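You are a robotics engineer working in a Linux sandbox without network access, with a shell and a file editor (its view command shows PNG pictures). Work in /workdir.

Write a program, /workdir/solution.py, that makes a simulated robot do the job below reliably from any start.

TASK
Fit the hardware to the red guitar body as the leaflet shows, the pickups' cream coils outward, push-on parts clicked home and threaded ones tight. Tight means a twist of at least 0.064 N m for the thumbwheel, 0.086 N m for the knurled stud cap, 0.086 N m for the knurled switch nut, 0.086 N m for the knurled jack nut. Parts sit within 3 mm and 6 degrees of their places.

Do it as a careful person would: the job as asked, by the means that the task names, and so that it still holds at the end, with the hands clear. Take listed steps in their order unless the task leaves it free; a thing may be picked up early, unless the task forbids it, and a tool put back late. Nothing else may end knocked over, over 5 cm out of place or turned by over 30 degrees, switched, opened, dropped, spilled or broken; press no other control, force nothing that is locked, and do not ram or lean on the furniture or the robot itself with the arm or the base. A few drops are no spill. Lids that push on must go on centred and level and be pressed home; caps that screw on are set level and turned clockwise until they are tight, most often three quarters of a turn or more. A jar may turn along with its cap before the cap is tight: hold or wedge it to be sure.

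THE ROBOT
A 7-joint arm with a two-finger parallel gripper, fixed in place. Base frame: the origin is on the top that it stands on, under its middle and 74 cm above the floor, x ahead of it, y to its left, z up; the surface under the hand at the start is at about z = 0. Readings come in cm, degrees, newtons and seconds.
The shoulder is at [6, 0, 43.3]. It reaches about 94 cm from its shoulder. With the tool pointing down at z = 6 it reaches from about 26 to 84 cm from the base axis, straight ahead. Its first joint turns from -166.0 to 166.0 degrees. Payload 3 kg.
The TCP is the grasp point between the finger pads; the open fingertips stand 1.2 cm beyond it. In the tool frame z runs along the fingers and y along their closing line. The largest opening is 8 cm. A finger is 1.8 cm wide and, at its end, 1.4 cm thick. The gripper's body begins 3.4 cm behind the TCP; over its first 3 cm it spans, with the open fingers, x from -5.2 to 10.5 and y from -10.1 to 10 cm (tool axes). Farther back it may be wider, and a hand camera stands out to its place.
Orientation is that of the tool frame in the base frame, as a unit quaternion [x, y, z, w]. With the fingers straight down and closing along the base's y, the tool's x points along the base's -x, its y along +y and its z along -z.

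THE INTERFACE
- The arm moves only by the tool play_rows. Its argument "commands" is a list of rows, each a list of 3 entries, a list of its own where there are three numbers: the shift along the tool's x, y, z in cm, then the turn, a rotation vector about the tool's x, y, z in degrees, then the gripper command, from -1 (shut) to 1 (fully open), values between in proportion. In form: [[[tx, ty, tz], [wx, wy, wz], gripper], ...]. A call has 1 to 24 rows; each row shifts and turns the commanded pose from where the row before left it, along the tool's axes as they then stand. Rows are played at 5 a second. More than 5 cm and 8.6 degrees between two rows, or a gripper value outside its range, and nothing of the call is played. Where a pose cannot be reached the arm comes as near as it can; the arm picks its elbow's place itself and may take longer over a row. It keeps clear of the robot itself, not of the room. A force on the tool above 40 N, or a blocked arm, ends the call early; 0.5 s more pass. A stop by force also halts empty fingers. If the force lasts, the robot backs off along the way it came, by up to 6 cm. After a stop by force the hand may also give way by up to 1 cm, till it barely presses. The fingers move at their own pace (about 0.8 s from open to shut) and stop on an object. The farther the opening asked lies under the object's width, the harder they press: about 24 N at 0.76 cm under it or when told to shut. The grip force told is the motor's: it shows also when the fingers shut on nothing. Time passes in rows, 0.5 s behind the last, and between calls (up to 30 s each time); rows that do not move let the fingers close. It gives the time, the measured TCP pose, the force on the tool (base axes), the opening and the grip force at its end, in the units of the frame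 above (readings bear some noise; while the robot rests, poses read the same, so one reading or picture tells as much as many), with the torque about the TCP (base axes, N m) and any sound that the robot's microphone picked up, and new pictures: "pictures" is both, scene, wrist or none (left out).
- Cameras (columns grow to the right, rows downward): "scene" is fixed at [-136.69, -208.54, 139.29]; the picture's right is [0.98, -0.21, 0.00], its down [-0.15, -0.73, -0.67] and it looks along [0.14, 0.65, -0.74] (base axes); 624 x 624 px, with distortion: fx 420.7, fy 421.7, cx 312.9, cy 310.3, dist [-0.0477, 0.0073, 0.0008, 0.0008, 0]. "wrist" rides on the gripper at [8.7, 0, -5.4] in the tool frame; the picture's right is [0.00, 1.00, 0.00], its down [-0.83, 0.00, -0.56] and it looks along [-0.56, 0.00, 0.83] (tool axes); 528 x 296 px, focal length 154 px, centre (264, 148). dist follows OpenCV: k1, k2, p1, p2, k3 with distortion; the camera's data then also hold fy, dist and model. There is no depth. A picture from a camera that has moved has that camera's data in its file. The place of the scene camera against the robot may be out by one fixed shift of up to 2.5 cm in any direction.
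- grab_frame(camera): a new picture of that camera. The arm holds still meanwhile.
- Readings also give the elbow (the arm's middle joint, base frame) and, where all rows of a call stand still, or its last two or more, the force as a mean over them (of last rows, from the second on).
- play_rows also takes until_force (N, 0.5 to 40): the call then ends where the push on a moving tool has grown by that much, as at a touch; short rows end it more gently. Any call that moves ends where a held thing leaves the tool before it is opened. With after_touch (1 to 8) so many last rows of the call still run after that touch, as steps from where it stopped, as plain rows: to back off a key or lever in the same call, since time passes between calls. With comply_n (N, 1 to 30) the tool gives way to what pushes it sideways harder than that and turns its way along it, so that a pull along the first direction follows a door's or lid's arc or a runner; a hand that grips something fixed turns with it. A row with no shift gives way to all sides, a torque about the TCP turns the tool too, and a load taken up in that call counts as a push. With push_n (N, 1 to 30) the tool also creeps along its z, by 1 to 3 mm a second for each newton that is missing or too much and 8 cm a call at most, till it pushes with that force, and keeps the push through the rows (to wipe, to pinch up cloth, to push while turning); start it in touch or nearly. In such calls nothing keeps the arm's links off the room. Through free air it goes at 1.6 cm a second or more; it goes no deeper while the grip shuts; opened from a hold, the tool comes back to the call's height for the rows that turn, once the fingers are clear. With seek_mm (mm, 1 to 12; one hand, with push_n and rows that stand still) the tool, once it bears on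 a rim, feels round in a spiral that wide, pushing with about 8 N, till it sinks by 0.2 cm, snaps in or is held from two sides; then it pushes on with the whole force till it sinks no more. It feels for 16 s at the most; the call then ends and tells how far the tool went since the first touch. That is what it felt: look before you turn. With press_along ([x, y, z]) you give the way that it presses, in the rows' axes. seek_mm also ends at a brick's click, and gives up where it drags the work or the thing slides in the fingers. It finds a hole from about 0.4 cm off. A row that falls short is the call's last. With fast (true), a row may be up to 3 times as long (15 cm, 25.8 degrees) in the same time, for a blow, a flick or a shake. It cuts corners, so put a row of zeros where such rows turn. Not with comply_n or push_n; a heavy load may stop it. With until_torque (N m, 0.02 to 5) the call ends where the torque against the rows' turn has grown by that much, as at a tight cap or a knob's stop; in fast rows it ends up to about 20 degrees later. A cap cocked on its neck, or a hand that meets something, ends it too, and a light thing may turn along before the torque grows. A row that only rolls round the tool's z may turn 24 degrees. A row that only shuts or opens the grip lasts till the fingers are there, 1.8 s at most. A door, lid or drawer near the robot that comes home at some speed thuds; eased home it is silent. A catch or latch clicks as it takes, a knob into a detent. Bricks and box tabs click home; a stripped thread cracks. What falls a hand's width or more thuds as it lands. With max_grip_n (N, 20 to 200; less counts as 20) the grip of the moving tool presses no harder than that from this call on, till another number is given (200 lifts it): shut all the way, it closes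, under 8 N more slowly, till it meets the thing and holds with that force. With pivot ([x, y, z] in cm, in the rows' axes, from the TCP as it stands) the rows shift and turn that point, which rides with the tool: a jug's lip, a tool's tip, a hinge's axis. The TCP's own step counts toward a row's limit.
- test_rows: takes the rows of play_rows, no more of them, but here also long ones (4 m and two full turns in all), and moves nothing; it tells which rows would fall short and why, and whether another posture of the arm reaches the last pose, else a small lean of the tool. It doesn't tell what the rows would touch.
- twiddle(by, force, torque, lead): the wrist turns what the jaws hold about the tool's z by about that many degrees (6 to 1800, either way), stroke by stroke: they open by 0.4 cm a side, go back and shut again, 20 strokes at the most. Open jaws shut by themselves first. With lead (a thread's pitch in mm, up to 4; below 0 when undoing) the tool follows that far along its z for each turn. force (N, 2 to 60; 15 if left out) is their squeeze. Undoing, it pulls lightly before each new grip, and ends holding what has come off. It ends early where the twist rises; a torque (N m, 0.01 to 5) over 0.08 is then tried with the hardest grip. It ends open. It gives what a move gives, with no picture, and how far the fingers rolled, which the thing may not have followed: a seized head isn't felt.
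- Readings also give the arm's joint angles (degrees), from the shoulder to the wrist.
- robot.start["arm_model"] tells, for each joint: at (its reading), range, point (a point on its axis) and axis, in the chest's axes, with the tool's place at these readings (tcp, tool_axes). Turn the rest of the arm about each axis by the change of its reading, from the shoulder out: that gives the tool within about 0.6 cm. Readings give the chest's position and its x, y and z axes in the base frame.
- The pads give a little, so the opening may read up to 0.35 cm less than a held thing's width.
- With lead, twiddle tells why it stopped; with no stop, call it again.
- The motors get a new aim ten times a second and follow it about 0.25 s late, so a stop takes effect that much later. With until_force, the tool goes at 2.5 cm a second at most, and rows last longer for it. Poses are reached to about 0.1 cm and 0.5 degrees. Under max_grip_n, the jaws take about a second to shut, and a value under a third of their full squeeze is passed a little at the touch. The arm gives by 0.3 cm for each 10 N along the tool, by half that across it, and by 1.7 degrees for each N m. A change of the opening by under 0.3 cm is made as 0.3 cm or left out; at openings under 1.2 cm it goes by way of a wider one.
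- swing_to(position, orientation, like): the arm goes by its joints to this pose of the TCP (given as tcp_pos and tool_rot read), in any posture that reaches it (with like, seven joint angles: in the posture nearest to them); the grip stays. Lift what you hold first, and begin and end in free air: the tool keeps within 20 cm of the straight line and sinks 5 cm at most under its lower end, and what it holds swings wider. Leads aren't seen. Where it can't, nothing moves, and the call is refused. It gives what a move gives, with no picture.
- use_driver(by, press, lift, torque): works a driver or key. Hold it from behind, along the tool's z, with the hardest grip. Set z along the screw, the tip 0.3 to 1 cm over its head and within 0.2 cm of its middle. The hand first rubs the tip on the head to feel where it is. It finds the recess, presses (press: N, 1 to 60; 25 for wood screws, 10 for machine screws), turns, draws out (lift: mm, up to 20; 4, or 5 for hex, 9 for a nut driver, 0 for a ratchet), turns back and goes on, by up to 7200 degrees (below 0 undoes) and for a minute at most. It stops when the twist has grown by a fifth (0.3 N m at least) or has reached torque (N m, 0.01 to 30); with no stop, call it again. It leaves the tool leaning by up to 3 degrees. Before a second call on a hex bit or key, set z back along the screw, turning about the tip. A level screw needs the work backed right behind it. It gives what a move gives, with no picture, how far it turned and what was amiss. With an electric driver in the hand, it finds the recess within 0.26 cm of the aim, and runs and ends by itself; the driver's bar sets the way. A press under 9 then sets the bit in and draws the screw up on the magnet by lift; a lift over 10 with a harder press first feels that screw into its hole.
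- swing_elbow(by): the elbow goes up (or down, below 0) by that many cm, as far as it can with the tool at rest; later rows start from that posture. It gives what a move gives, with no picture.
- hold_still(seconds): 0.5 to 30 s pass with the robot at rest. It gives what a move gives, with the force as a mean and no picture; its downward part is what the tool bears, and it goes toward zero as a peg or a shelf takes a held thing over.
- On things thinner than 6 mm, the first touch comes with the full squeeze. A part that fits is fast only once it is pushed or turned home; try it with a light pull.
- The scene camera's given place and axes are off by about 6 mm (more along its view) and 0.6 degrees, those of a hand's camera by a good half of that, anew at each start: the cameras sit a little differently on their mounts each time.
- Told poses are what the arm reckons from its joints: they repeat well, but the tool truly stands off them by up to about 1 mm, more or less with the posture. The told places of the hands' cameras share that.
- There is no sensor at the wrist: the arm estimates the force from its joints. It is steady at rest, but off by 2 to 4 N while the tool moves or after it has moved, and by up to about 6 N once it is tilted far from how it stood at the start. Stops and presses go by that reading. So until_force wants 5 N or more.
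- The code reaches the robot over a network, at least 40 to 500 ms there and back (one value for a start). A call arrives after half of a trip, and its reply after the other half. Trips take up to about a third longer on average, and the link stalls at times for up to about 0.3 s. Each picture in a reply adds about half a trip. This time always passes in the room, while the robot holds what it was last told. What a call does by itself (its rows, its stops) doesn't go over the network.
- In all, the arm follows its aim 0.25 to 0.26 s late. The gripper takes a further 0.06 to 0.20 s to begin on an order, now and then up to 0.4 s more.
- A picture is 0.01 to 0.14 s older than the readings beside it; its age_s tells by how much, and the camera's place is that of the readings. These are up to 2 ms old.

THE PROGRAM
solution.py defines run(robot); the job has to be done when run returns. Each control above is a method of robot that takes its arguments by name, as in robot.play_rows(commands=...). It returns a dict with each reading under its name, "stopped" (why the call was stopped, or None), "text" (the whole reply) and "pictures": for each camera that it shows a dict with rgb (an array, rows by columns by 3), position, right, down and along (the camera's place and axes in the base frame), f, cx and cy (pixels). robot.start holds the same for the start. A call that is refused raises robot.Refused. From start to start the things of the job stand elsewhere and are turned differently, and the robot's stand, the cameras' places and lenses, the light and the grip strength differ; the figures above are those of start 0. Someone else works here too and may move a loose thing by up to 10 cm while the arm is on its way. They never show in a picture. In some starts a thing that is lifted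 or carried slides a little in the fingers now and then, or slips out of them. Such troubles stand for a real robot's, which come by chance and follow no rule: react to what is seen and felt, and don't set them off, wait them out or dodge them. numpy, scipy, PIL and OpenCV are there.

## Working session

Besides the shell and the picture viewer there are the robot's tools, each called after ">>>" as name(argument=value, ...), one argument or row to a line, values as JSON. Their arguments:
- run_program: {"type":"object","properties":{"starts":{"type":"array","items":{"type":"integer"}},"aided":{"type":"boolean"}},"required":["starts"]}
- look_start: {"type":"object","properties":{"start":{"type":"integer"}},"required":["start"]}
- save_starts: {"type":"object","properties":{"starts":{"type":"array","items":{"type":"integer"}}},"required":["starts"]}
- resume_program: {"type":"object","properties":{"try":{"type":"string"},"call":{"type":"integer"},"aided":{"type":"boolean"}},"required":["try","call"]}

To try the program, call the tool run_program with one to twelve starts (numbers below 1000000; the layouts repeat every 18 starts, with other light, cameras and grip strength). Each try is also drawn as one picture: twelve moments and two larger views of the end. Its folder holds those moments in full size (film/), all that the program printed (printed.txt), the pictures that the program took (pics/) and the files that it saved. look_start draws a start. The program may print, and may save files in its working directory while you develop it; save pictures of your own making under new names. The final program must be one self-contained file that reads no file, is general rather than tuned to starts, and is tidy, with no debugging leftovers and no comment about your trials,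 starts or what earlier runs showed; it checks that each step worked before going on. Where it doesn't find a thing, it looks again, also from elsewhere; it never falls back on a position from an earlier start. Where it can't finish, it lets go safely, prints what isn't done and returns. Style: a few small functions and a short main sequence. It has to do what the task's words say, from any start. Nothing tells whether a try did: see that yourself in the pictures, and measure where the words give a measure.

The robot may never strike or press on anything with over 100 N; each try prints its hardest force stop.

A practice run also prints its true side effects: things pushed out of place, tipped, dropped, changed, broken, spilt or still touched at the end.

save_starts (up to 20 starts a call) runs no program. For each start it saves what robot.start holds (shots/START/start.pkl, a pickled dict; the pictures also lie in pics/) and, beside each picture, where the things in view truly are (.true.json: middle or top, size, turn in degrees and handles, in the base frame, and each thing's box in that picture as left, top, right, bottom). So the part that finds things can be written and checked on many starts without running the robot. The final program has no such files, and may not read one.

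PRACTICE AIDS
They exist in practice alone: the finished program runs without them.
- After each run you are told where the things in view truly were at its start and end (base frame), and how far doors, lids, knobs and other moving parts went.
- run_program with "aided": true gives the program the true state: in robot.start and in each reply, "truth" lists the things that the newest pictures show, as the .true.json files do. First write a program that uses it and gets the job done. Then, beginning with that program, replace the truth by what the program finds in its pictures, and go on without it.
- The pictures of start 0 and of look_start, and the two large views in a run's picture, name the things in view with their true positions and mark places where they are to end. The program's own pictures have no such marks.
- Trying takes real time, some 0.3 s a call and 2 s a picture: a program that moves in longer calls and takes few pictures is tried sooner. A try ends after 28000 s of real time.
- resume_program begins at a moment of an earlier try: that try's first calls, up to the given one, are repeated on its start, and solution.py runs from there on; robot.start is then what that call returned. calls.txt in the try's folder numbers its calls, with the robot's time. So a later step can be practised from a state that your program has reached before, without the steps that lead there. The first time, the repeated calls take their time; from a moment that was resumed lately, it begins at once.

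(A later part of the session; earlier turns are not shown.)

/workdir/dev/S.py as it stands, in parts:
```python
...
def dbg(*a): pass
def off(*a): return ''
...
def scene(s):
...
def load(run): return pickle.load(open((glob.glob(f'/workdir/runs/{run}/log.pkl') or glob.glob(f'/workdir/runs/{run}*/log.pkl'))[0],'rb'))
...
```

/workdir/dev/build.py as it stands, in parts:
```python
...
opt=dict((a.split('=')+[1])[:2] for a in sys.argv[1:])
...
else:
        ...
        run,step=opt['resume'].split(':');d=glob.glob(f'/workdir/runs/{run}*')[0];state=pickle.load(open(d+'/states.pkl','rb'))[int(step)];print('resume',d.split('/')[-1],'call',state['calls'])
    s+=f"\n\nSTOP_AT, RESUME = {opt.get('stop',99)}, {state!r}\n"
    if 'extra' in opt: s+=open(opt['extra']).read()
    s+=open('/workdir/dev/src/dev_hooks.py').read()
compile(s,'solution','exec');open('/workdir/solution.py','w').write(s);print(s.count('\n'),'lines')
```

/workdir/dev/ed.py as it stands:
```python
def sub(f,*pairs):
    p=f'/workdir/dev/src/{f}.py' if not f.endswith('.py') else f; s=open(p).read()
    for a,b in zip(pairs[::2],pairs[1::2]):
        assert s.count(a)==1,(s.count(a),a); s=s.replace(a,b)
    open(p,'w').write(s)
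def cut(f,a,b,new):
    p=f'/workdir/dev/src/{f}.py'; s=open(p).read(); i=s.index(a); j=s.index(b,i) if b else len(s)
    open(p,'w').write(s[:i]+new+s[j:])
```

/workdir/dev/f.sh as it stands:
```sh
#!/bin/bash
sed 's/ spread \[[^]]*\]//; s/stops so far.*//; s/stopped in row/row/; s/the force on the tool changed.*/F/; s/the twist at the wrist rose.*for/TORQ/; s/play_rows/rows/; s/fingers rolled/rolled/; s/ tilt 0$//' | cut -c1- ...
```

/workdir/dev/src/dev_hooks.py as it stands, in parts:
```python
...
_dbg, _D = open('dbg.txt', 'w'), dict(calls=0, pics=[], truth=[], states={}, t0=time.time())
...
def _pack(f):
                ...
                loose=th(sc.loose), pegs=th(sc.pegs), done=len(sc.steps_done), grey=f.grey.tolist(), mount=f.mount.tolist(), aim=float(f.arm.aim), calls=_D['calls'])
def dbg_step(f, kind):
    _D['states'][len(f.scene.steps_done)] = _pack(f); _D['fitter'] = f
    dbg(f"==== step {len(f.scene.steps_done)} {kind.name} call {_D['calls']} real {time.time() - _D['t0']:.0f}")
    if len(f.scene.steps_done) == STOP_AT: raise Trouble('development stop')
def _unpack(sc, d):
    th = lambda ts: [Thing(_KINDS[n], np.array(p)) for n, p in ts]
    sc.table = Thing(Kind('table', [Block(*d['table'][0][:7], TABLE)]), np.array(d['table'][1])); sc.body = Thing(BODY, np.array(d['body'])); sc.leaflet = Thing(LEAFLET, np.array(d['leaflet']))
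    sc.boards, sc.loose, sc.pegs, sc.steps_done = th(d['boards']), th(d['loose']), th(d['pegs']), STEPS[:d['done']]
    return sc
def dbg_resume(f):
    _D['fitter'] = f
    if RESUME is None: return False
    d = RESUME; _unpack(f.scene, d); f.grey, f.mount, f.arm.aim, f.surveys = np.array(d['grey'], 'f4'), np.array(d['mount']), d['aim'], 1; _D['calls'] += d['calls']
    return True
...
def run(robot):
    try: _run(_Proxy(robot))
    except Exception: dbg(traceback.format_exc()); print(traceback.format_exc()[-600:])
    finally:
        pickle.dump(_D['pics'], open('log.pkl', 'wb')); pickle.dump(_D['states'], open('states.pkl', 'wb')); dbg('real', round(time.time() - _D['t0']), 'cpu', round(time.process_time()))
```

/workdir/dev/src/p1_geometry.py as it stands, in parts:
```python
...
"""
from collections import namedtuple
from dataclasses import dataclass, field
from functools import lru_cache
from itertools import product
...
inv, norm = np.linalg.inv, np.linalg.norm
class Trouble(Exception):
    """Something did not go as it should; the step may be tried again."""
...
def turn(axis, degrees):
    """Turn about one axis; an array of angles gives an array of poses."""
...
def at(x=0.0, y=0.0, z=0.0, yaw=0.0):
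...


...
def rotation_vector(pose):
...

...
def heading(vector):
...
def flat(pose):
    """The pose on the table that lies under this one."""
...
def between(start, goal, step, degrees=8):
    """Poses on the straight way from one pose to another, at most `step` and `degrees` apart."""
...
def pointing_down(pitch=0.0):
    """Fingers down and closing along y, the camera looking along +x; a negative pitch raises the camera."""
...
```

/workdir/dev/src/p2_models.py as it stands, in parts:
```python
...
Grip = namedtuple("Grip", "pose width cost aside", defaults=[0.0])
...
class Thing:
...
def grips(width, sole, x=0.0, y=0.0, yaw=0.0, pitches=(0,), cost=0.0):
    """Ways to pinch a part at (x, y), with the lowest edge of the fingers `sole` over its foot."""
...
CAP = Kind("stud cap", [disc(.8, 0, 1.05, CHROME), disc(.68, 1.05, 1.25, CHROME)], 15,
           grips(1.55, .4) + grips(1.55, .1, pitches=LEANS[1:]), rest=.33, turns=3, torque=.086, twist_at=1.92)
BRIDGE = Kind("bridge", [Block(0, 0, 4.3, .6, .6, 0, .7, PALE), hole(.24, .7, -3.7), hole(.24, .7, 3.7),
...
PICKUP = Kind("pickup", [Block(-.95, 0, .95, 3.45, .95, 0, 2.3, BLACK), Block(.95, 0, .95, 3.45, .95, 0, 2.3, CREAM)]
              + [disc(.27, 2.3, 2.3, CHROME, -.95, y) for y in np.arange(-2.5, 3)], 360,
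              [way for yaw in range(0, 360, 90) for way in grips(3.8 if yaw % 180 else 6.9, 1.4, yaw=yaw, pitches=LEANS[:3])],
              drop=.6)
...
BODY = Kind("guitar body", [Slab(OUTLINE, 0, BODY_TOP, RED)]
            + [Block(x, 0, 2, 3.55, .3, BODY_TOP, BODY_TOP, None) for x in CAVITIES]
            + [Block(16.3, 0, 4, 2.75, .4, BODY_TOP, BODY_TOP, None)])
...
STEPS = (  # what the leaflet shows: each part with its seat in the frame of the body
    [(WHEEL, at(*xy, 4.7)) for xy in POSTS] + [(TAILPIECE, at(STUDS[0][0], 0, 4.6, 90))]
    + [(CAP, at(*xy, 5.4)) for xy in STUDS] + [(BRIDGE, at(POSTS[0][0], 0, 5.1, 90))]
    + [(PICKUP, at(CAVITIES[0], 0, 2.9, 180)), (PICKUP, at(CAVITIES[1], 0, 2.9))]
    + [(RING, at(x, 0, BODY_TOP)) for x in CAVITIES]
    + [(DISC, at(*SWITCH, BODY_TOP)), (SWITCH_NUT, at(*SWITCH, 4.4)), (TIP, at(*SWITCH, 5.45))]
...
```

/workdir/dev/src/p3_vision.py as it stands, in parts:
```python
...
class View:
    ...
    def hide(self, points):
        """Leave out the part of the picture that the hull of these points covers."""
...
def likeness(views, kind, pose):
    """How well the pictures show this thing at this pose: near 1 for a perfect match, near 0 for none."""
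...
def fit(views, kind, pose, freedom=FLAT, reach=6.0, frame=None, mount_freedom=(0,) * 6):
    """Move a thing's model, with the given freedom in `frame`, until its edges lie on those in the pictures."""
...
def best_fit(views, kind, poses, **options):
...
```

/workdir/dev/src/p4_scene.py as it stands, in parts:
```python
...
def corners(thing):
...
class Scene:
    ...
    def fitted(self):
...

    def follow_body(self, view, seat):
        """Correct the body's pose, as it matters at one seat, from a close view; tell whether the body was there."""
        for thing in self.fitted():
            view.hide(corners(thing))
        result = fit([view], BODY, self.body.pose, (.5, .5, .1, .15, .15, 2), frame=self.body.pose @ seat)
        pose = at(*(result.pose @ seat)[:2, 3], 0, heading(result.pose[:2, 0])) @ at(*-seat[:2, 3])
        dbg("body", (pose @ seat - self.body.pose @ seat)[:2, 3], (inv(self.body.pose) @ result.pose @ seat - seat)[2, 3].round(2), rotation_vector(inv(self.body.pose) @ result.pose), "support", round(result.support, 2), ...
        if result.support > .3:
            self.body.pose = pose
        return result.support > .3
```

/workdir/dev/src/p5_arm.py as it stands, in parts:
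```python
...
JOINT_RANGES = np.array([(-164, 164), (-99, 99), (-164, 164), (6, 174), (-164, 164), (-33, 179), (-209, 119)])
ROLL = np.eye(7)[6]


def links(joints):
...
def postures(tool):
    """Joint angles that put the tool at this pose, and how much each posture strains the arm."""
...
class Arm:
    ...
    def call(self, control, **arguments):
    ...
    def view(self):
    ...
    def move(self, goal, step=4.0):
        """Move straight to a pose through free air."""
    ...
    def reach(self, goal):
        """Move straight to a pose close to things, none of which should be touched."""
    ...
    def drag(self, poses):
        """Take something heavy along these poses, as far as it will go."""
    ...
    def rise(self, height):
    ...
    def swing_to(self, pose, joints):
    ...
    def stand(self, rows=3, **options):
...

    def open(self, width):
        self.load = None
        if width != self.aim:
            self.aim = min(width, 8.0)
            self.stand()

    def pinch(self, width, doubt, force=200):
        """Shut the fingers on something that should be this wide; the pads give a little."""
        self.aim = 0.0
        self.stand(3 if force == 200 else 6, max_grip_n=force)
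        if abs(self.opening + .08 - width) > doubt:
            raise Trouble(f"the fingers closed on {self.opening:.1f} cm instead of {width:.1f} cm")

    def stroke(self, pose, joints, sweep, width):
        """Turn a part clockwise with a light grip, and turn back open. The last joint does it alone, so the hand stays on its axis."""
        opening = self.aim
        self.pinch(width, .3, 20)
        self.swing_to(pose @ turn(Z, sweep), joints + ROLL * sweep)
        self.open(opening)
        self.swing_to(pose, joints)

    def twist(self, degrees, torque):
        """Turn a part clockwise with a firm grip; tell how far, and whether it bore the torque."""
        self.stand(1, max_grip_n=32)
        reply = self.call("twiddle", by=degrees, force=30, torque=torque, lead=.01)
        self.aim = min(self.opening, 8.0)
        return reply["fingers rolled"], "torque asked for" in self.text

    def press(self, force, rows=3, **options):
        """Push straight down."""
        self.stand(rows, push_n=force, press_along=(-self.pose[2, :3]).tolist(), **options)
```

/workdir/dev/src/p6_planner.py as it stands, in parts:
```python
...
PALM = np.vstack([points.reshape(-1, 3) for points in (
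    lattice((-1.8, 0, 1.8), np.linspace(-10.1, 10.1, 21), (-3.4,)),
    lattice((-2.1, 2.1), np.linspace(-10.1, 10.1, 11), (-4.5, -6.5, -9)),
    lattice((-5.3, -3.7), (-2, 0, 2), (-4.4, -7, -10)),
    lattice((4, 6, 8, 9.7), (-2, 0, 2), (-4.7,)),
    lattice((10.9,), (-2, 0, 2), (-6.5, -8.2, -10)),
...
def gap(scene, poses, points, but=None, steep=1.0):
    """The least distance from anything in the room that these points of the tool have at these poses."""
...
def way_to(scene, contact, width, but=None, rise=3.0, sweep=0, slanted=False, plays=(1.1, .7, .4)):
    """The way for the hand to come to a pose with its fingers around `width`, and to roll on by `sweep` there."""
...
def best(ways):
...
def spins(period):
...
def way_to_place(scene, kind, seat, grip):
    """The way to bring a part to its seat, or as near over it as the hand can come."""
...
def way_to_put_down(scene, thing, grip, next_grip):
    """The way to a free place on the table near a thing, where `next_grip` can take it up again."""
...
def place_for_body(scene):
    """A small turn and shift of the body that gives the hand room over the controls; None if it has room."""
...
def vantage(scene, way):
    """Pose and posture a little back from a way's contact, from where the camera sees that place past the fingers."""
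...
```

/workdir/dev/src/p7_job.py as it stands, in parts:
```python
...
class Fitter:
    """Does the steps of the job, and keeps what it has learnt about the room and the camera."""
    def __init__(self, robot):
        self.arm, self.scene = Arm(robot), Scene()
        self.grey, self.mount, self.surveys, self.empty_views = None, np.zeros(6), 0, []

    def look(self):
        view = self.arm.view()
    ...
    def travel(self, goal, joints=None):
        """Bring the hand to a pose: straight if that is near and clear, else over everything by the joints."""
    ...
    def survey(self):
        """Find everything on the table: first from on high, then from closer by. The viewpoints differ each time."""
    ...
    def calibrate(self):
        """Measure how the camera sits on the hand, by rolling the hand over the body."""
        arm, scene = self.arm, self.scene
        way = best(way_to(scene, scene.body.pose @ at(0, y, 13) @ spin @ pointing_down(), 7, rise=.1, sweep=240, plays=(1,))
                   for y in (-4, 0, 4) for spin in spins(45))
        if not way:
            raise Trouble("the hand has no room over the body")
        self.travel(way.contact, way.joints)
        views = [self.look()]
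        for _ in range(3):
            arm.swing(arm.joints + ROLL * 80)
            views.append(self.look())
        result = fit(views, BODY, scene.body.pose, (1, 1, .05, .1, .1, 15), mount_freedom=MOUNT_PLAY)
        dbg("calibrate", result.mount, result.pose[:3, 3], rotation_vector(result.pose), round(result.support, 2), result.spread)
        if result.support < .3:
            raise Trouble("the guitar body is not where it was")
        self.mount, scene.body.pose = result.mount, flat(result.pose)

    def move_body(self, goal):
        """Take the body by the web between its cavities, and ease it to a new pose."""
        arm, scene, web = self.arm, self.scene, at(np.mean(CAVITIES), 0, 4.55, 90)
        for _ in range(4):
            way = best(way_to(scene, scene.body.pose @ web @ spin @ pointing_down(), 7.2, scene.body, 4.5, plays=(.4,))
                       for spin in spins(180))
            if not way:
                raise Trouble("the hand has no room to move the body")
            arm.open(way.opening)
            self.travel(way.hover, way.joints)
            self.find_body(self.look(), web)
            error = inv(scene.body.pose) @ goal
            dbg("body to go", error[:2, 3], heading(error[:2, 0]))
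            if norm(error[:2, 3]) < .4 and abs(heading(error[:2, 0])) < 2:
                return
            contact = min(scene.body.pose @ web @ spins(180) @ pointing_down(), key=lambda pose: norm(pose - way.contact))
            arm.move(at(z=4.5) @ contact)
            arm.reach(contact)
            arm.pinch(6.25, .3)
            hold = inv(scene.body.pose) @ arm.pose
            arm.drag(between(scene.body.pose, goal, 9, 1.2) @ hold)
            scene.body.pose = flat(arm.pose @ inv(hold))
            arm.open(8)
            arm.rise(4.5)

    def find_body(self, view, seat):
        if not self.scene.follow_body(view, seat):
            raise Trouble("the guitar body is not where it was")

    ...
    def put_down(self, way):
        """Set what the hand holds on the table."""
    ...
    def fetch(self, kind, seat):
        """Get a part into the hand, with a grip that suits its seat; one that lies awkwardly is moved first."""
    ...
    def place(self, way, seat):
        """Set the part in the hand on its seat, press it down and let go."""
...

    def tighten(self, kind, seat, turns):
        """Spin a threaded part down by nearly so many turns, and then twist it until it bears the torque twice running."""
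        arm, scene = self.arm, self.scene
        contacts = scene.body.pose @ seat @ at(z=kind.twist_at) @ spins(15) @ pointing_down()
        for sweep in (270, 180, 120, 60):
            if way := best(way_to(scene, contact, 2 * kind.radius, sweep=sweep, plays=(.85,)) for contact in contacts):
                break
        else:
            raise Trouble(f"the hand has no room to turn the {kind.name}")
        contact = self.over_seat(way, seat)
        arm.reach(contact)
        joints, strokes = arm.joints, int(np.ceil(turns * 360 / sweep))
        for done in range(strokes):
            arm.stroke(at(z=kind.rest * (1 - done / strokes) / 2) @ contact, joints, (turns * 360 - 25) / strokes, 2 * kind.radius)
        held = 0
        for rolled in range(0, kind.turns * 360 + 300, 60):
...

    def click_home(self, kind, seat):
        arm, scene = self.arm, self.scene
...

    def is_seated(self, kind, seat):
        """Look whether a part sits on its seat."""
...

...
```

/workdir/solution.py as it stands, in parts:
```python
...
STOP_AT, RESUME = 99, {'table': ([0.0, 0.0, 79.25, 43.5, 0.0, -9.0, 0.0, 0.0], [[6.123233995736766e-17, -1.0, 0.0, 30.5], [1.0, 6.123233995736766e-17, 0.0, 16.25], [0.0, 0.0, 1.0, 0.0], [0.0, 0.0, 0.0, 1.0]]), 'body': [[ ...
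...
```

>>> resume_program(
  try="029_start9",
  call=277,
  aided=true,
)

```text
start 9: the program ran to its end; ended at 1135 s after 166 calls; force stops 0; side effects: none; picture: runs/032_start9/film.png
truly, at the start (base frame, cm): guitar body middle [31.0, 18.4, 3.2], turned -92.0 degrees; pickup middle [17.2, -10.8, 1.2], turned -95.0 degrees; pickup middle [23.5, -18.3, 1.2], turned -87.0 degrees; tailpiece middle [17.6, 49.0, 0.7], turned 18.0 degrees; saddle bridge middle [8.9, 61.8, 0.7], turned 75.0 degrees; control plate middle [44.2, 57.1, 1.8], turned -64.0 degrees; switch disc middle [37.3, 57.5, 1.8], turned -64.0 degrees; jack plate middle [40.8, 50.4, 1.8], turned -64.0 degrees; pickup ring middle [37.2, -21.1, 2.1], turned 1.0 degrees; pickup ring middle [43.1, -21.1, 2.1], turned 1.0 degrees; knurled stud cap middle [6.9, 54.5, 0.6], turned 66.0 degrees; knurled stud cap middle [14.3, 66.5, 0.6], turned -154.0 degrees; tone knob middle [26.7, -8.3, 0.7], turned -114.0 degrees; knurled switch nut middle [31.4, -17.2, 2.0], turned -89.0 degrees; parts board middle [39.3, 54.6, 1.1], turned -64.0 degrees
truly, at the end (base frame, cm): guitar body middle [30.6, 18.1, 3.2], turned -91.0 degrees; pickup middle [17.2, -10.8, 1.2], turned -95.0 degrees; pickup middle [23.5, -18.3, 1.2], turned -87.0 degrees; tailpiece middle [30.8, 28.7, 5.3], turned -1.0 degrees; control plate middle [44.2, 57.1, 1.8], turned -64.0 degrees; pickup ring middle [37.2, -21.1, 2.1], turned 1.0 degrees; pickup ring middle [43.1, -21.1, 2.1], turned 1.0 degrees; knurled stud cap middle [34.9, 28.6, 6.0], turned 58.0 degrees; thumbwheel middle [27.0, 24.2, 4.9], turned 14.0 degrees; parts board middle [39.3, 54.6, 1.1], turned -63.0 degrees; leaflet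 middle [60.4, 10.5, 13.3], turned -89.0 degrees
```

```bash
cd /workdir/runs; d=$(ls -d 032* | tail -1); grep -v '^  \.' $d/dbg.txt | sort
```

```text
EXP 0.05 from -13.0 delta -1.0 9.0 True the twist at the wrist rose to the torque asked for
EXP 0.05 from -25.0 delta -2.0 12.0 True the twist at the wrist rose to the torque asked for
EXP 0.05 from -27.0 delta -4.0 12.0 True the twist at the wrist rose to the torque asked for
EXP 0.08 from -25.0 delta 1.0 22.0 True the twist at the wrist rose to the torque asked for
EXP 0.08 from -25.0 delta 3.0 22.0 True the twist at the wrist rose to the torque asked for
EXP 0.08 from -25.0 delta 4.0 22.0 True the twist at the wrist rose to the torque asked for
EXP 0.11 from -24.0 delta 6.0 22.0 True the twist at the wrist rose to the torque asked for
EXP 0.11 from -25.0 delta 9.0 22.0 True the twist at the wrist rose to the torque asked for
EXP 0.11 from -25.0 delta 9.0 22.0 True the twist at the wrist rose to the torque asked for
EXP 0.14 from -25.0 delta 10.0 22.0 True the twist at the wrist rose to the torque asked for
EXP 0.14 from -25.0 delta 11.0 22.0 True the twist at the wrist rose to the torque asked for
EXP 0.14 from -25.0 delta 14.0 32.0 True the twist at the wrist rose to the torque asked for
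EXP 0.17 from -24.0 delta 18.0 32.0 True the twist at the wrist rose to the torque asked for
EXP 0.17 from -25.0 delta 15.0 32.0 True the twist at the wrist rose to the torque asked for
EXP 0.17 from -25.0 delta 19.0 31.0 True the twist at the wrist rose to the torque asked for
real 545 cpu 1
```

```bash
cd /workdir/dev
cat > e.py <<'EOF'
from ed import *
cut('p5_arm','    def open(self','    def press(','''    def open(self, width):
        self.load = None
        if width != self.aim:
            self.aim = min(width, 8.0)
            self.stand(max_grip_n=FULL_GRIP)

    def pinch(self, width, doubt, force=FULL_GRIP):
        """Shut the fingers on something that should be this wide; the pads give a little."""
        self.aim = 0.0
        self.stand(3 if force == FULL_GRIP else 6, max_grip_n=force)
        if abs(self.opening + .08 - width) > doubt:
            raise Trouble(f"the fingers closed on {self.opening:.1f} cm instead of {width:.1f} cm")

    def stroke(self, pose, joints, sweep, width, force):
        """Grip a part at this pose, turn it clockwise and let go. The last joint does it alone, so the hand stays on its axis."""
        opening = self.aim
        self.swing_to(pose, joints)
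        self.pinch(width, .3, force)
        self.swing_to(pose @ turn(Z, sweep), joints + ROLL * sweep)
        self.open(opening)

    def twist(self, pose, joints, sweep, torque):
        """Turn a part clockwise from this pose; tell whether its twist rose to the torque."""
        self.swing_to(pose, joints)
        self.call("twiddle", by=sweep, force=60, torque=torque, lead=.01)
        return "torque asked for" in self.text

''')
sub('p5_arm','ROLL = np.eye(7)[6]\n','ROLL = np.eye(7)[6]\nLIGHT_GRIP, FIRM_GRIP, FULL_GRIP = 20, 34, 200\n')
sub('p2_models','twist_at=1.92','twist_at=1.95')
cut('p7_job','        joints, strokes = arm.joints','    def click_home','''        joints, width, strokes = arm.joints, 2 * kind.radius, int(np.ceil(turns * 360 / sweep))
        for done in range(strokes):
            arm.stroke(at(z=kind.rest * (1 - done / strokes) / 2) @ contact, joints, (turns * 360 - 25) / strokes, width, LIGHT_GRIP)
        for _ in range(kind.turns * 6 + 4):
            tight = arm.twist(contact, joints, 60, kind.torque * 1.25)
            dbg("twist", tight, arm.text.split("rolled:")[1][:6].strip(), (arm.pose - contact)[:3, 3])
            if tight:
                arm.stroke(contact, joints, 60, width, FIRM_GRIP)
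                return arm.rise(3)
        raise Trouble(f"the {kind.name} does not get tight")

''')
sub('p7_job','''by nearly so many turns, and then twist it until it bears the torque twice running."""''','''by nearly so many turns, twist it until it bears the torque, and snug it up."""''')
cut('p4_scene','    def follow_body',None,'''    def follow_body(self, view, seat):
        """Correct the body's pose, as it matters at one seat, from a close view; tell whether the body was there."""
        for thing in self.fitted():
            view.hide(corners(thing))
        frame, play = self.body.pose @ seat, (.5, .5, .1, .15, .15, 2)
        result = fit([view], BODY, self.body.pose, play, frame=frame)
        if result.support < .35:
            nearby = [frame @ at(x, y, 0, yaw) @ inv(frame) @ self.body.pose
                      for x, y, yaw in product((-1, 0, 1), (-1, 0, 1), range(-15, 16, 5))]
            result = fit([view], BODY, best_fit([view], BODY, nearby, frame=frame).pose, play, frame=frame)
        pose = at(*(result.pose @ seat)[:2, 3], 0, heading(result.pose[:2, 0])) @ at(*-seat[:2, 3])
        dbg("body", (pose @ seat - self.body.pose @ seat)[:2, 3], (inv(self.body.pose) @ result.pose @ seat - seat)[2, 3].round(2), rotation_vector(inv(self.body.pose) @ result.pose), "support", round(result.support, 2))
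        if result.support > .3:
            self.body.pose = pose
        return result.support > .3
''')
cut('p7_job','        for _ in range(4):\n            way = best(way_to(scene, scene.body.pose @ web','    def find_body','''        for _ in range(6):
            way = best(way_to(scene, scene.body.pose @ web @ spin @ pointing_down(), 7.2, scene.body, 4.5, plays=(.4,))
                       for spin in spins(180))
            if not way:
                raise Trouble("the hand has no room to move the body")
            arm.open(way.opening)
            self.travel(way.hover, way.joints)
            self.find_body(self.look(), web)
            error = inv(scene.body.pose) @ goal
            yaw = heading(error[:2, 0])
            dbg("body to go", error[:2, 3], yaw)
            if norm(error[:2, 3]) < .4 and abs(yaw) < 2:
                return
            contact = min(scene.body.pose @ web @ spins(180) @ pointing_down(), key=lambda pose: norm(pose - way.contact))
            arm.move(at(z=4.5) @ contact)
            arm.reach(contact)
            arm.pinch(6.25, .3, 20)
            hold = inv(scene.body.pose) @ arm.pose
            lead = web @ turn(Z, np.clip(yaw * 2, -7, 7)) @ inv(web)  # the body lags behind the fingers as it turns
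            arm.drag(between(scene.body.pose, goal @ lead, 9, 1.5) @ hold)
            scene.body.pose = flat(arm.pose @ inv(hold) @ inv(lead))
            arm.open(8)
            arm.rise(4.5)

''')
EOF
python e.py; cat > x1.py <<'EOF'
def run(robot):
    f=Fitter(robot); dbg_resume(f); f.move_body(place_for_body(f.scene))
EOF
python build.py resume=028_start3:6 extra=x1.py
```

```text
resume 028_start3 call 379
1439 lines
```

>>> resume_program(
  try="028_start3",
  call=379,
  aided=true,
)

```text
start 3: the program ran to its end; ended at 1169 s after 61 calls; force stops 0; side effects: none; picture: runs/033_start3/film.png
truly, at the start (base frame, cm): guitar body middle [29.8, -0.1, 3.2], turned -93.0 degrees; pickup middle [-1.7, -28.6, 1.2], turned 41.0 degrees; pickup middle [23.5, -36.2, 1.2], turned 91.0 degrees; control plate middle [50.5, 37.0, 1.8], turned -91.0 degrees; switch disc middle [44.6, 40.7, 1.8], turned -91.0 degrees; jack plate middle [44.4, 32.7, 1.8], turned -91.0 degrees; pickup ring middle [37.6, -33.5, 2.1], turned 0.0 degrees; pickup ring middle [43.5, -33.5, 2.1], turned 0.0 degrees; thumbwheel middle [39.1, 42.3, 1.9], turned -91.0 degrees; thumbwheel middle [39.0, 37.3, 1.9], turned -91.0 degrees; knurled jack nut middle [38.9, 32.3, 2.0], turned -91.0 degrees; leaflet middle [59.3, -9.5, 13.3], turned -88.0 degrees; parts board middle [38.0, -33.5, 1.1], turned -90.0 degrees
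truly, at the end (base frame, cm): guitar body middle [27.6, 3.3, 3.2], turned -109.0 degrees; pickup middle [-1.7, -28.6, 1.2], turned 41.0 degrees; pickup middle [23.5, -36.2, 1.2], turned 91.0 degrees; tailpiece middle [31.1, 13.3, 5.3], turned 161.0 degrees; saddle bridge middle [29.6, 9.0, 5.8], turned -19.0 degrees; control plate middle [50.5, 37.0, 1.8], turned -91.0 degrees; pickup ring middle [37.6, -33.5, 2.1], turned 0.0 degrees; pickup ring middle [43.5, -33.5, 2.1], turned 0.0 degrees; thumbwheel middle [33.1, 7.8, 4.9], turned -31.0 degrees; knurled stud cap middle [27.3, 14.7, 6.0], turned 38.0 degrees; knurled stud cap middle [35.0, 12.0, 6.0], turned -58.0 degrees; tone knob middle [1.2, -19.6, 0.7], turned -78.0 degrees; leaflet middle [59.3, -9.5, 13.3], turned -88.0 degrees; parts board middle [38.0, -33.5, 1.1], turned -90.0 degrees; parts board middle [45.0, 37.2, 1.1], turned -91.0 degrees
```

```bash
cd /workdir/runs; d=$(ls -d 033* | tail -1); grep -v '^  \.' $d/dbg.txt | tail -30; grep -A1 "max_grip_n': 20}" $d/dbg.txt | ../dev/f.sh
```

```text
body [-0.02 -0.01] -0.02 [-0.07 -0.03  0.11] support 0.73
body to go [-3.01 -1.47] -22.106790016599003
body [ 0.21 -0.04] 0.01 [-0.05 -0.02  7.47] support 0.7
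body to go [-0.04  0.26] -8.71292378356784
body [ 0.13 -0.06] 0.0 [-0.04 -0.03  5.79] support 0.7
body to go [0.03 0.38] -7.334030310314088
body [-0.03 -0.02] 0.0 [-0.05 -0.01  5.28] support 0.72
body to go [-0.08  0.42] -6.868797893499534
body [ 0.01 -0.02] -0.03 [-0.05 -0.02  4.62] support 0.7
body to go [-0.09  0.44] -6.408791593917514
body [-0.11  0.03] -0.02 [-0.04  0.03  3.38] support 0.61
body to go [0.02 0.54] -5.190528365557092
real 1580 cpu 12
  . 387 t1068.3 rows 6 {'max_grip_n': 20} [29.39 -3.39  4.55] F [1.9, 1.6, 0.6] w 6.17 g 17.1 q [ -32   35    8  150 -140    7  -62]  
  . 388 t1073.5 rows 20  [26.74 -0.1   4.5 ] F [1.9, -4.3, 1.2] w 6.84 g 18.5 q [ -43   37   19  156 -137   17  -39]  
--
  . 397 t1089.8 rows 6 {'max_grip_n': 20} [27.   -0.18  4.5 ] F [1.1, 0.4, 2.5] w 6.17 g 18.2 q [ -38   36   16  155 -138   14  -50]  
  . 398 t1092.7 rows 11  [26.68  0.    4.41] F [1.9, -1.4, 1.2] w 6.72 g 16.9 q [ -44   37   20  156 -136   17  -40]  
--
  . 407 t1108.7 rows 6 {'max_grip_n': 20} [26.85 -0.06  4.61] F [3.4, 2.6, 2.4] w 6.17 g 18.0 q [ -40   36   17  156 -137   15  -50]  
  . 408 t1111.4 rows 10  [26.75 -0.13  4.56] F [2.2, -0.7, 0.7] w 6.67 g 18.2 q [ -45   37   20  157 -136   17  -41]  
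--
  . 417 t1127.2 rows 6 {'max_grip_n': 20} [26.76 -0.14  4.61] F [1.3, 1.3, -1.2] w 6.17 g 18.1 q [ -42   36   18  156 -136   16  -52]  
  . 418 t1130.0 rows 10  [26.69 -0.13  4.58] F [1.8, -2.4, 2.5] w 6.62 g 18.9 q [ -46   37   21  157 -135   18  -43]  
--
  . 427 t1146.3 rows 6 {'max_grip_n': 20} [26.67 -0.13  4.59] F [0.7, -2.6, 0.9] w 6.17 g 17.0 q [ -43   37   19  157 -137   17  -51]  
  . 428 t1148.8 rows 9  [26.67  0.    4.53] F [0.6, -3.7, 2.4] w 6.6 g 18.9 q [ -46   37   21  157 -134   18  -43]  
--
  . 437 t1163.4 rows 6 {'max_grip_n': 20} [26.5   0.05  4.6 ] F [1.5, 3.4, 0.9] w 6.17 g 19.1 q [ -43   37   19  157 -136   17  -51]  
  . 438 t1165.9 rows 9  [26.61 -0.04  4.56] F [-0.1, 1.4, -0.9] w 6.6 g 17.5 q [ -47   38   21  157 -134   18  -43]  
```

```bash
cd /workdir/dev; cat > e.py <<'EOF'
from ed import *
cut('p7_job','            hold = inv(scene.body.pose) @ arm.pose','            arm.open(8)','''            hold, snug = inv(scene.body.pose) @ arm.pose, arm.opening
            arm.drag(between(scene.body.pose, goal, 9, 1.2) @ hold)
            for _ in range(4):
                if arm.opening > snug + .04:  # the body lags behind the fingers; it comes round when rocked to and fro
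                    arm.drag(np.array([goal @ at(.7 * np.sin(row * np.pi / 4)) for row in range(25)]) @ hold)
            scene.body.pose = flat(arm.pose @ inv(hold))
''')
sub('p7_job','for _ in range(6):\n            way = best(way_to(scene, scene.body.pose @ web','for _ in range(4):\n            way = best(way_to(scene, scene.body.pose @ web')
EOF
python e.py; python build.py resume=028_start3:6 extra=x1.py
```

```text
resume 028_start3 call 379
1441 lines
```

>>> resume_program(
  try="028_start3",
  call=379,
  aided=true,
)

```text
start 3: the program ran to its end; ended at 1110 s after 28 calls; force stops 2, the hardest at 40 N; side effects: none; picture: runs/034_start3/film.png
truly, at the start (base frame, cm): guitar body middle [29.8, -0.1, 3.2], turned -93.0 degrees; pickup middle [-1.7, -28.6, 1.2], turned 41.0 degrees; pickup middle [23.5, -36.2, 1.2], turned 91.0 degrees; control plate middle [50.5, 37.0, 1.8], turned -91.0 degrees; switch disc middle [44.6, 40.7, 1.8], turned -91.0 degrees; jack plate middle [44.4, 32.7, 1.8], turned -91.0 degrees; pickup ring middle [37.6, -33.5, 2.1], turned 0.0 degrees; pickup ring middle [43.5, -33.5, 2.1], turned 0.0 degrees; thumbwheel middle [39.1, 42.3, 1.9], turned -91.0 degrees; thumbwheel middle [39.0, 37.3, 1.9], turned -91.0 degrees; knurled jack nut middle [38.9, 32.3, 2.0], turned -91.0 degrees; leaflet middle [59.3, -9.5, 13.3], turned -88.0 degrees; parts board middle [38.0, -33.5, 1.1], turned -90.0 degrees
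truly, at the end (base frame, cm): guitar body middle [28.1, 3.5, 3.2], turned -113.0 degrees; pickup middle [-1.7, -28.6, 1.2], turned 41.0 degrees; pickup middle [23.5, -36.2, 1.2], turned 91.0 degrees; tailpiece middle [32.1, 13.2, 5.3], turned 157.0 degrees; saddle bridge middle [30.3, 9.0, 5.8], turned -23.0 degrees; control plate middle [50.5, 37.0, 1.8], turned -91.0 degrees; pickup ring middle [37.6, -33.5, 2.1], turned 0.0 degrees; pickup ring middle [43.5, -33.5, 2.1], turned 0.0 degrees; thumbwheel middle [33.8, 7.6, 4.9], turned -34.0 degrees; knurled stud cap middle [28.4, 14.8, 6.0], turned 35.0 degrees; thumbwheel middle [27.0, 10.4, 4.9], turned -21.0 degrees; knurled stud cap middle [35.9, 11.7, 6.0], turned -62.0 degrees; tone knob middle [1.2, -19.6, 0.7], turned -78.0 degrees; leaflet middle [59.3, -9.5, 13.3], turned -88.0 degrees; parts board middle [38.0, -33.5, 1.1], turned -90.0 degrees; parts board middle [45.0, 37.2, 1.1], turned -91.0 degrees
```

```bash
cd /workdir/runs; d=$(ls -d 034* | tail -1); grep -v '^  \.' $d/dbg.txt | tail -30; grep -A5 "max_grip_n': 20}" $d/dbg.txt | ../dev/f.sh
```

```text
body [ 0. -0.] -0.01 [-0.06 -0.01 -0.01] support 0.69
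body to go [-3.   -1.51] -21.989812616874648
body [-0.1  -0.04] -0.01 [-0.06  0.01  0.84] support 0.7
body to go [0.7  0.16] -2.164351089628049
body [ 0.01 -0.04] -0.01 [-0.04 -0.01  0.64] support 0.69
body to go [0.22 0.21] -1.637389052778903
real 107 cpu 3
  . 387 t1068.3 rows 6 {'max_grip_n': 20} [29.41 -3.4   4.46] F [0.8, 1.5, 1.2] w 6.17 g 16.8 q [ -32   36    8  150 -140    7  -62]  
  . 388 t1072.8 rows 19  [26.78 -0.16  4.41] F [2.3, -4.7, 1.0] w 6.5 g 18.3 q [ -40   37   17  156 -138   16  -44]  
  . 389 t1078.1 rows 24  [26.8   0.21  4.47] F [1.1, -0.6, 1.1] w 6.36 g 16.9 q [ -39   37   17  156 -136   16  -44] row 23: the force on the tool passed its limit at 40 N (the readings are 
  . 390 t1081.7 rows 24  [26.92  0.43  4.43] F [0.8, 1.6, -1.3] w 6.29 g 16.3 q [ -39   37   17  156 -136   16  -44] row 15: the force on the tool passed its limit at 40 N (the readings are 
  . 391 t1087.2 rows 24  [27.05  0.7   4.38] F [5.0, 8.8, 0.0] w 6.19 g 16.0 q [ -38   37   17  155 -136   16  -44]  
  . 392 t1089.2 rows 3 {'max_grip_n': 200} [26.99  0.63  4.38] F [0.2, 1.1, 0.6] w 7.97 g 0.1 q [ -39   37   18  156 -136   16  -44]  
--
  . 400 t1101.0 rows 6 {'max_grip_n': 20} [26.99  0.64  4.59] F [2.1, 1.4, 1.4] w 6.17 g 18.8 q [ -39   36   18  156 -137   15  -44]  
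  . 401 t1102.6 rows 2  [26.74  0.24  4.61] F [2.2, 9.9, 0.8] w 6.17 g 17.1 q [ -40   37   18  156 -138   15  -43]  
  . 402 t1104.8 rows 3 {'max_grip_n': 200} [26.74  0.25  4.6 ] F [0.4, 1.7, 0.8] w 7.97 g 0.1 q [ -40   37   18  156 -138   15  -43]  
  . 403 t1106.3 rows 4  [26.72  0.05  9.07] F [1.9, 0.7, 0.2] w 7.97 g 0.1 q [ -37   25   15  161 -131    8  -47]  
  . 404 t1107.6 rows 3 {'max_grip_n': 200} [26.76  0.06  9.09] F [2.3, 1.4, -0.1] w 7.56 g 0.0 q [ -38   25   16  161 -132    8  -46]  
  . 405 t1108.6 rows 1  [26.67  0.18  9.07] F [0.0, 3.1, 0.3] w 7.56 g 0.1 q [ -36   25   15  161 -130    8  -47]  
```

```bash
cd /workdir/dev; cat > e.py <<'EOF'
from ed import *
sub('p7_job','arm.pinch(6.25, .3, 20)','arm.pinch(6.25, .3)','goal @ at(.7 * np.sin(row * np.pi / 4))','goal @ at(.9 * np.sin(row * np.pi / 12))',
 'def tighten(self, kind, seat, turns):','def tighten(self, kind, seat):','by nearly so many turns, twist','to near the end, twist',
 'int(np.ceil(turns * 360 / sweep))','int(np.ceil(kind.turns * 360 / sweep))','(turns * 360 - 25) / strokes','(kind.turns * 360 - 25) / strokes')
cut('p7_job','    def is_seated',None,'''    def is_seated(self, kind, seat, slack=0.0):
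        """Look whether a part sits on its seat, or at most `slack` over it."""
        scene = self.scene
        way = next(filter(None, (way_to_place(scene, kind, seat, grip) for grip in kind.grips)), None)
        if not way:
            raise Trouble(f"the hand has no room at the seat of the {kind.name}")
        self.arm.open(way.opening)
        self.travel(*vantage(scene, way))
        view = self.look()
        if not scene.follow_body(copy(view), seat):
            return False
        due = scene.body.pose @ seat
        result = best_fit([view], kind, [due @ at(z=z) @ kind.upend for z in {0, slack}], freedom=(.15, .15, .3, 0, 0, 4), frame=due)
        error = inv(due) @ result.pose @ inv(kind.upend)
        dbg("seated", kind.name, error[:3, 3], round(heading(error[:2, 0]), 1), "support", round(result.support, 2), "like", round(likeness([view], kind, result.pose), 2), off(kind, due @ kind.upend))
        return (result.support + likeness([view], kind, result.pose) > .7 and norm(error[:2, 3]) < .3
                and -.35 < error[2, 3] < slack + .3 and abs(heading(error[:2, 0])) < 5)

    def let_go(self):
        """Get the hand empty and clear of things; what it holds is set down on the table."""
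        arm = self.arm
        if arm.load:
            held = Thing(arm.load.kind, arm.pose @ arm.load.pose)
            way = way_to_put_down(self.scene, held, Grip(inv(arm.load.pose), arm.opening, 0), held.kind.grips[0])
            if not way:
                raise Trouble(f"there is no place to put the {held.kind.name} down")
            self.put_down(way)
        elif not arm.aim:
            arm.open(arm.opening + .8)
        arm.move(at(z=np.clip(11 - arm.pose[2, 3], 0, 3)) @ arm.pose, 1)

    def do_step(self, kind, seat):
        """Fit one part, and check it."""
        self.arm.clicks = 0
        if self.upset:
            self.let_go()
        if not (self.upset and self.scene.body and self.is_seated(kind, seat, kind.rest)):
            if self.upset:
                self.survey()
            if not self.calibrated:
                self.calibrate()
            if kind is PICKUP and (goal := place_for_body(self.scene)) is not None:
                self.move_body(goal)
            self.place(self.fetch(kind, seat), seat)
        if kind.turns:
            self.tighten(kind, seat)
        if kind.click and not self.arm.clicks:
            self.click_home(kind, seat)
        if not self.is_seated(kind, seat):
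            dbg("NOT SEATED")
        self.scene.steps_done.append((kind, seat))

    def withdraw(self):
        self.let_go()
        self.arm.open(8)
        self.travel(self.scene.body.pose @ at(0, -5) @ at(0, 0, 30, 90) @ pointing_down(-30) @ at(-8.7, 0, 5.4))


def run(robot):
    fitter = Fitter(robot)
    done, failures = fitter.scene.steps_done, 0
    dbg_resume(fitter)
    while len(done) < len(STEPS) and failures < 6:
        try:
            dbg_step(fitter, failures)
            fitter.do_step(*STEPS[len(done)])
            fitter.upset, failures = False, 0
        except Trouble as trouble:
            print(f"At the {STEPS[len(done)][0].name}: {trouble}.")
            dbg("TROUBLE", trouble)
            fitter.upset, failures = True, failures + 1
    try:
        fitter.withdraw()
    except Trouble as trouble:
        print(f"The hand stays where it is: {trouble}.")
    left = [kind.name for kind, _ in STEPS[len(done):]]
    print(f"Not fitted: {', '.join(left)}." if left else "All the hardware is fitted.")
    dbg(fitter.look() and "end")
''')
sub('p7_job','self.grey, self.mount, self.surveys, self.empty_views = None, np.zeros(6), 0, []',
'''self.grey, self.mount, self.surveys, self.empty_views = None, np.zeros(6), 0, []
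        self.calibrated = False
        self.upset = True  # things may not be where the scene has them''',
 'self.mount, scene.body.pose = result.mount, flat(result.pose)','self.mount, scene.body.pose, self.calibrated = result.mount, flat(result.pose), True',
 '''        self.travel(way.hover, way.joints)
        for _ in range(3):
            contact = self.aim''','''        self.travel(way.hover, way.joints)
        arm.clicks = 0
        for _ in range(3):
            contact = self.aim''')
sub('p1_geometry','from collections import namedtuple\n','from collections import namedtuple\nfrom copy import deepcopy\n')
sub('p7_job','copy(view)','deepcopy(view)')
cut('dev_hooks','def dbg_step','def _unpack','''def dbg_step(f, failures):
    n = len(f.scene.steps_done); kind, seat = STEPS[n]; _D['fitter'] = f
    if f.scene.body and not failures: _D['states'][n] = _pack(f)
    dbg(f"==== step {n} {kind.name} call {_D['calls']} real {time.time() - _D['t0']:.0f}")
    if n == STOP_AT: raise KeyError('development stop')
    if NEG and n and not failures:
        try: dbg('EMPTY', f.is_seated(kind, seat, kind.rest))
        except Trouble as t: dbg('EMPTY trouble', t)
''')
sub('dev_hooks',"_D['calls'] += d['calls']","_D['calls'] += d['calls'] - 1; f.upset, f.calibrated = False, True",
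 "    except Exception: dbg(","    except KeyError as e: dbg(repr(e))\n    except Exception: dbg(")
sub('/workdir/dev/build.py','''STOP_AT, RESUME = {opt.get('stop',99)}, {state!r}''','''STOP_AT, NEG, RESUME = {opt.get('stop',99)}, {'neg' in opt}, {state!r}''')
EOF
python e.py; python build.py neg; python - <<'EOF'
import sys; sys.path.insert(0,'/workdir/dev')
from S import *
for s in range(18):
    sc=scene(s); P=sc.body.pose @ at(0, -5) @ at(0, 0, 30, 90) @ pointing_down(-30) @ at(-8.7, 0, 5.4)
    print(s,len(postures(P)[0]),round(gap(sc,[P],PALM),1),end=' | ')
EOF
```

```text
1465 lines
0 50 4.0 | 1 70 4.0 | 2 69 4.0 | 3 60 4.0 | 4 64 4.0 | 5 60 4.0 | 6 73 4.0 | 7 58 4.0 | 8 79 4.0 | 9 77 4.0 | 10 71 4.0 | 11 70 4.0 | 12 79 4.0 | 13 74 4.0 | 14 54 4.0 | 15 78 4.0 | 16 68 4.0 | 17 73 4.0 | 
```

```bash
cd /workdir/dev; cat > e.py <<'EOF'
from ed import *
sub('p7_job','''            if kind is PICKUP and (goal := place_for_body(self.scene)) is not None:
                self.move_body(goal)
''','''            if kind is PICKUP and not self.body_moved:
                self.body_moved = True
                self.move_body(place_for_body(self.scene))
''','self.calibrated = False','self.calibrated = self.body_moved = False',
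'''        for _ in range(4):
            way = best(way_to(scene, scene.body.pose @ web''','''        for _ in range(4 if goal is not None else 0):
            way = best(way_to(scene, scene.body.pose @ web''',
'''        self.travel(self.scene.body.pose @ at(0, -5) @ at(0, 0, 30, 90) @ pointing_down(-30) @ at(-8.7, 0, 5.4))''',
'''        if self.scene.body:
            self.travel(self.scene.body.pose @ at(0, -5, 30, 90) @ pointing_down(-30) @ at(-8.7, 0, 5.4))''')
sub('dev_hooks','f.upset, f.calibrated = False, True',"f.upset, f.calibrated, f.body_moved = False, True, d['done'] > 6")
EOF
python e.py; python build.py neg
```

```text
1467 lines
```

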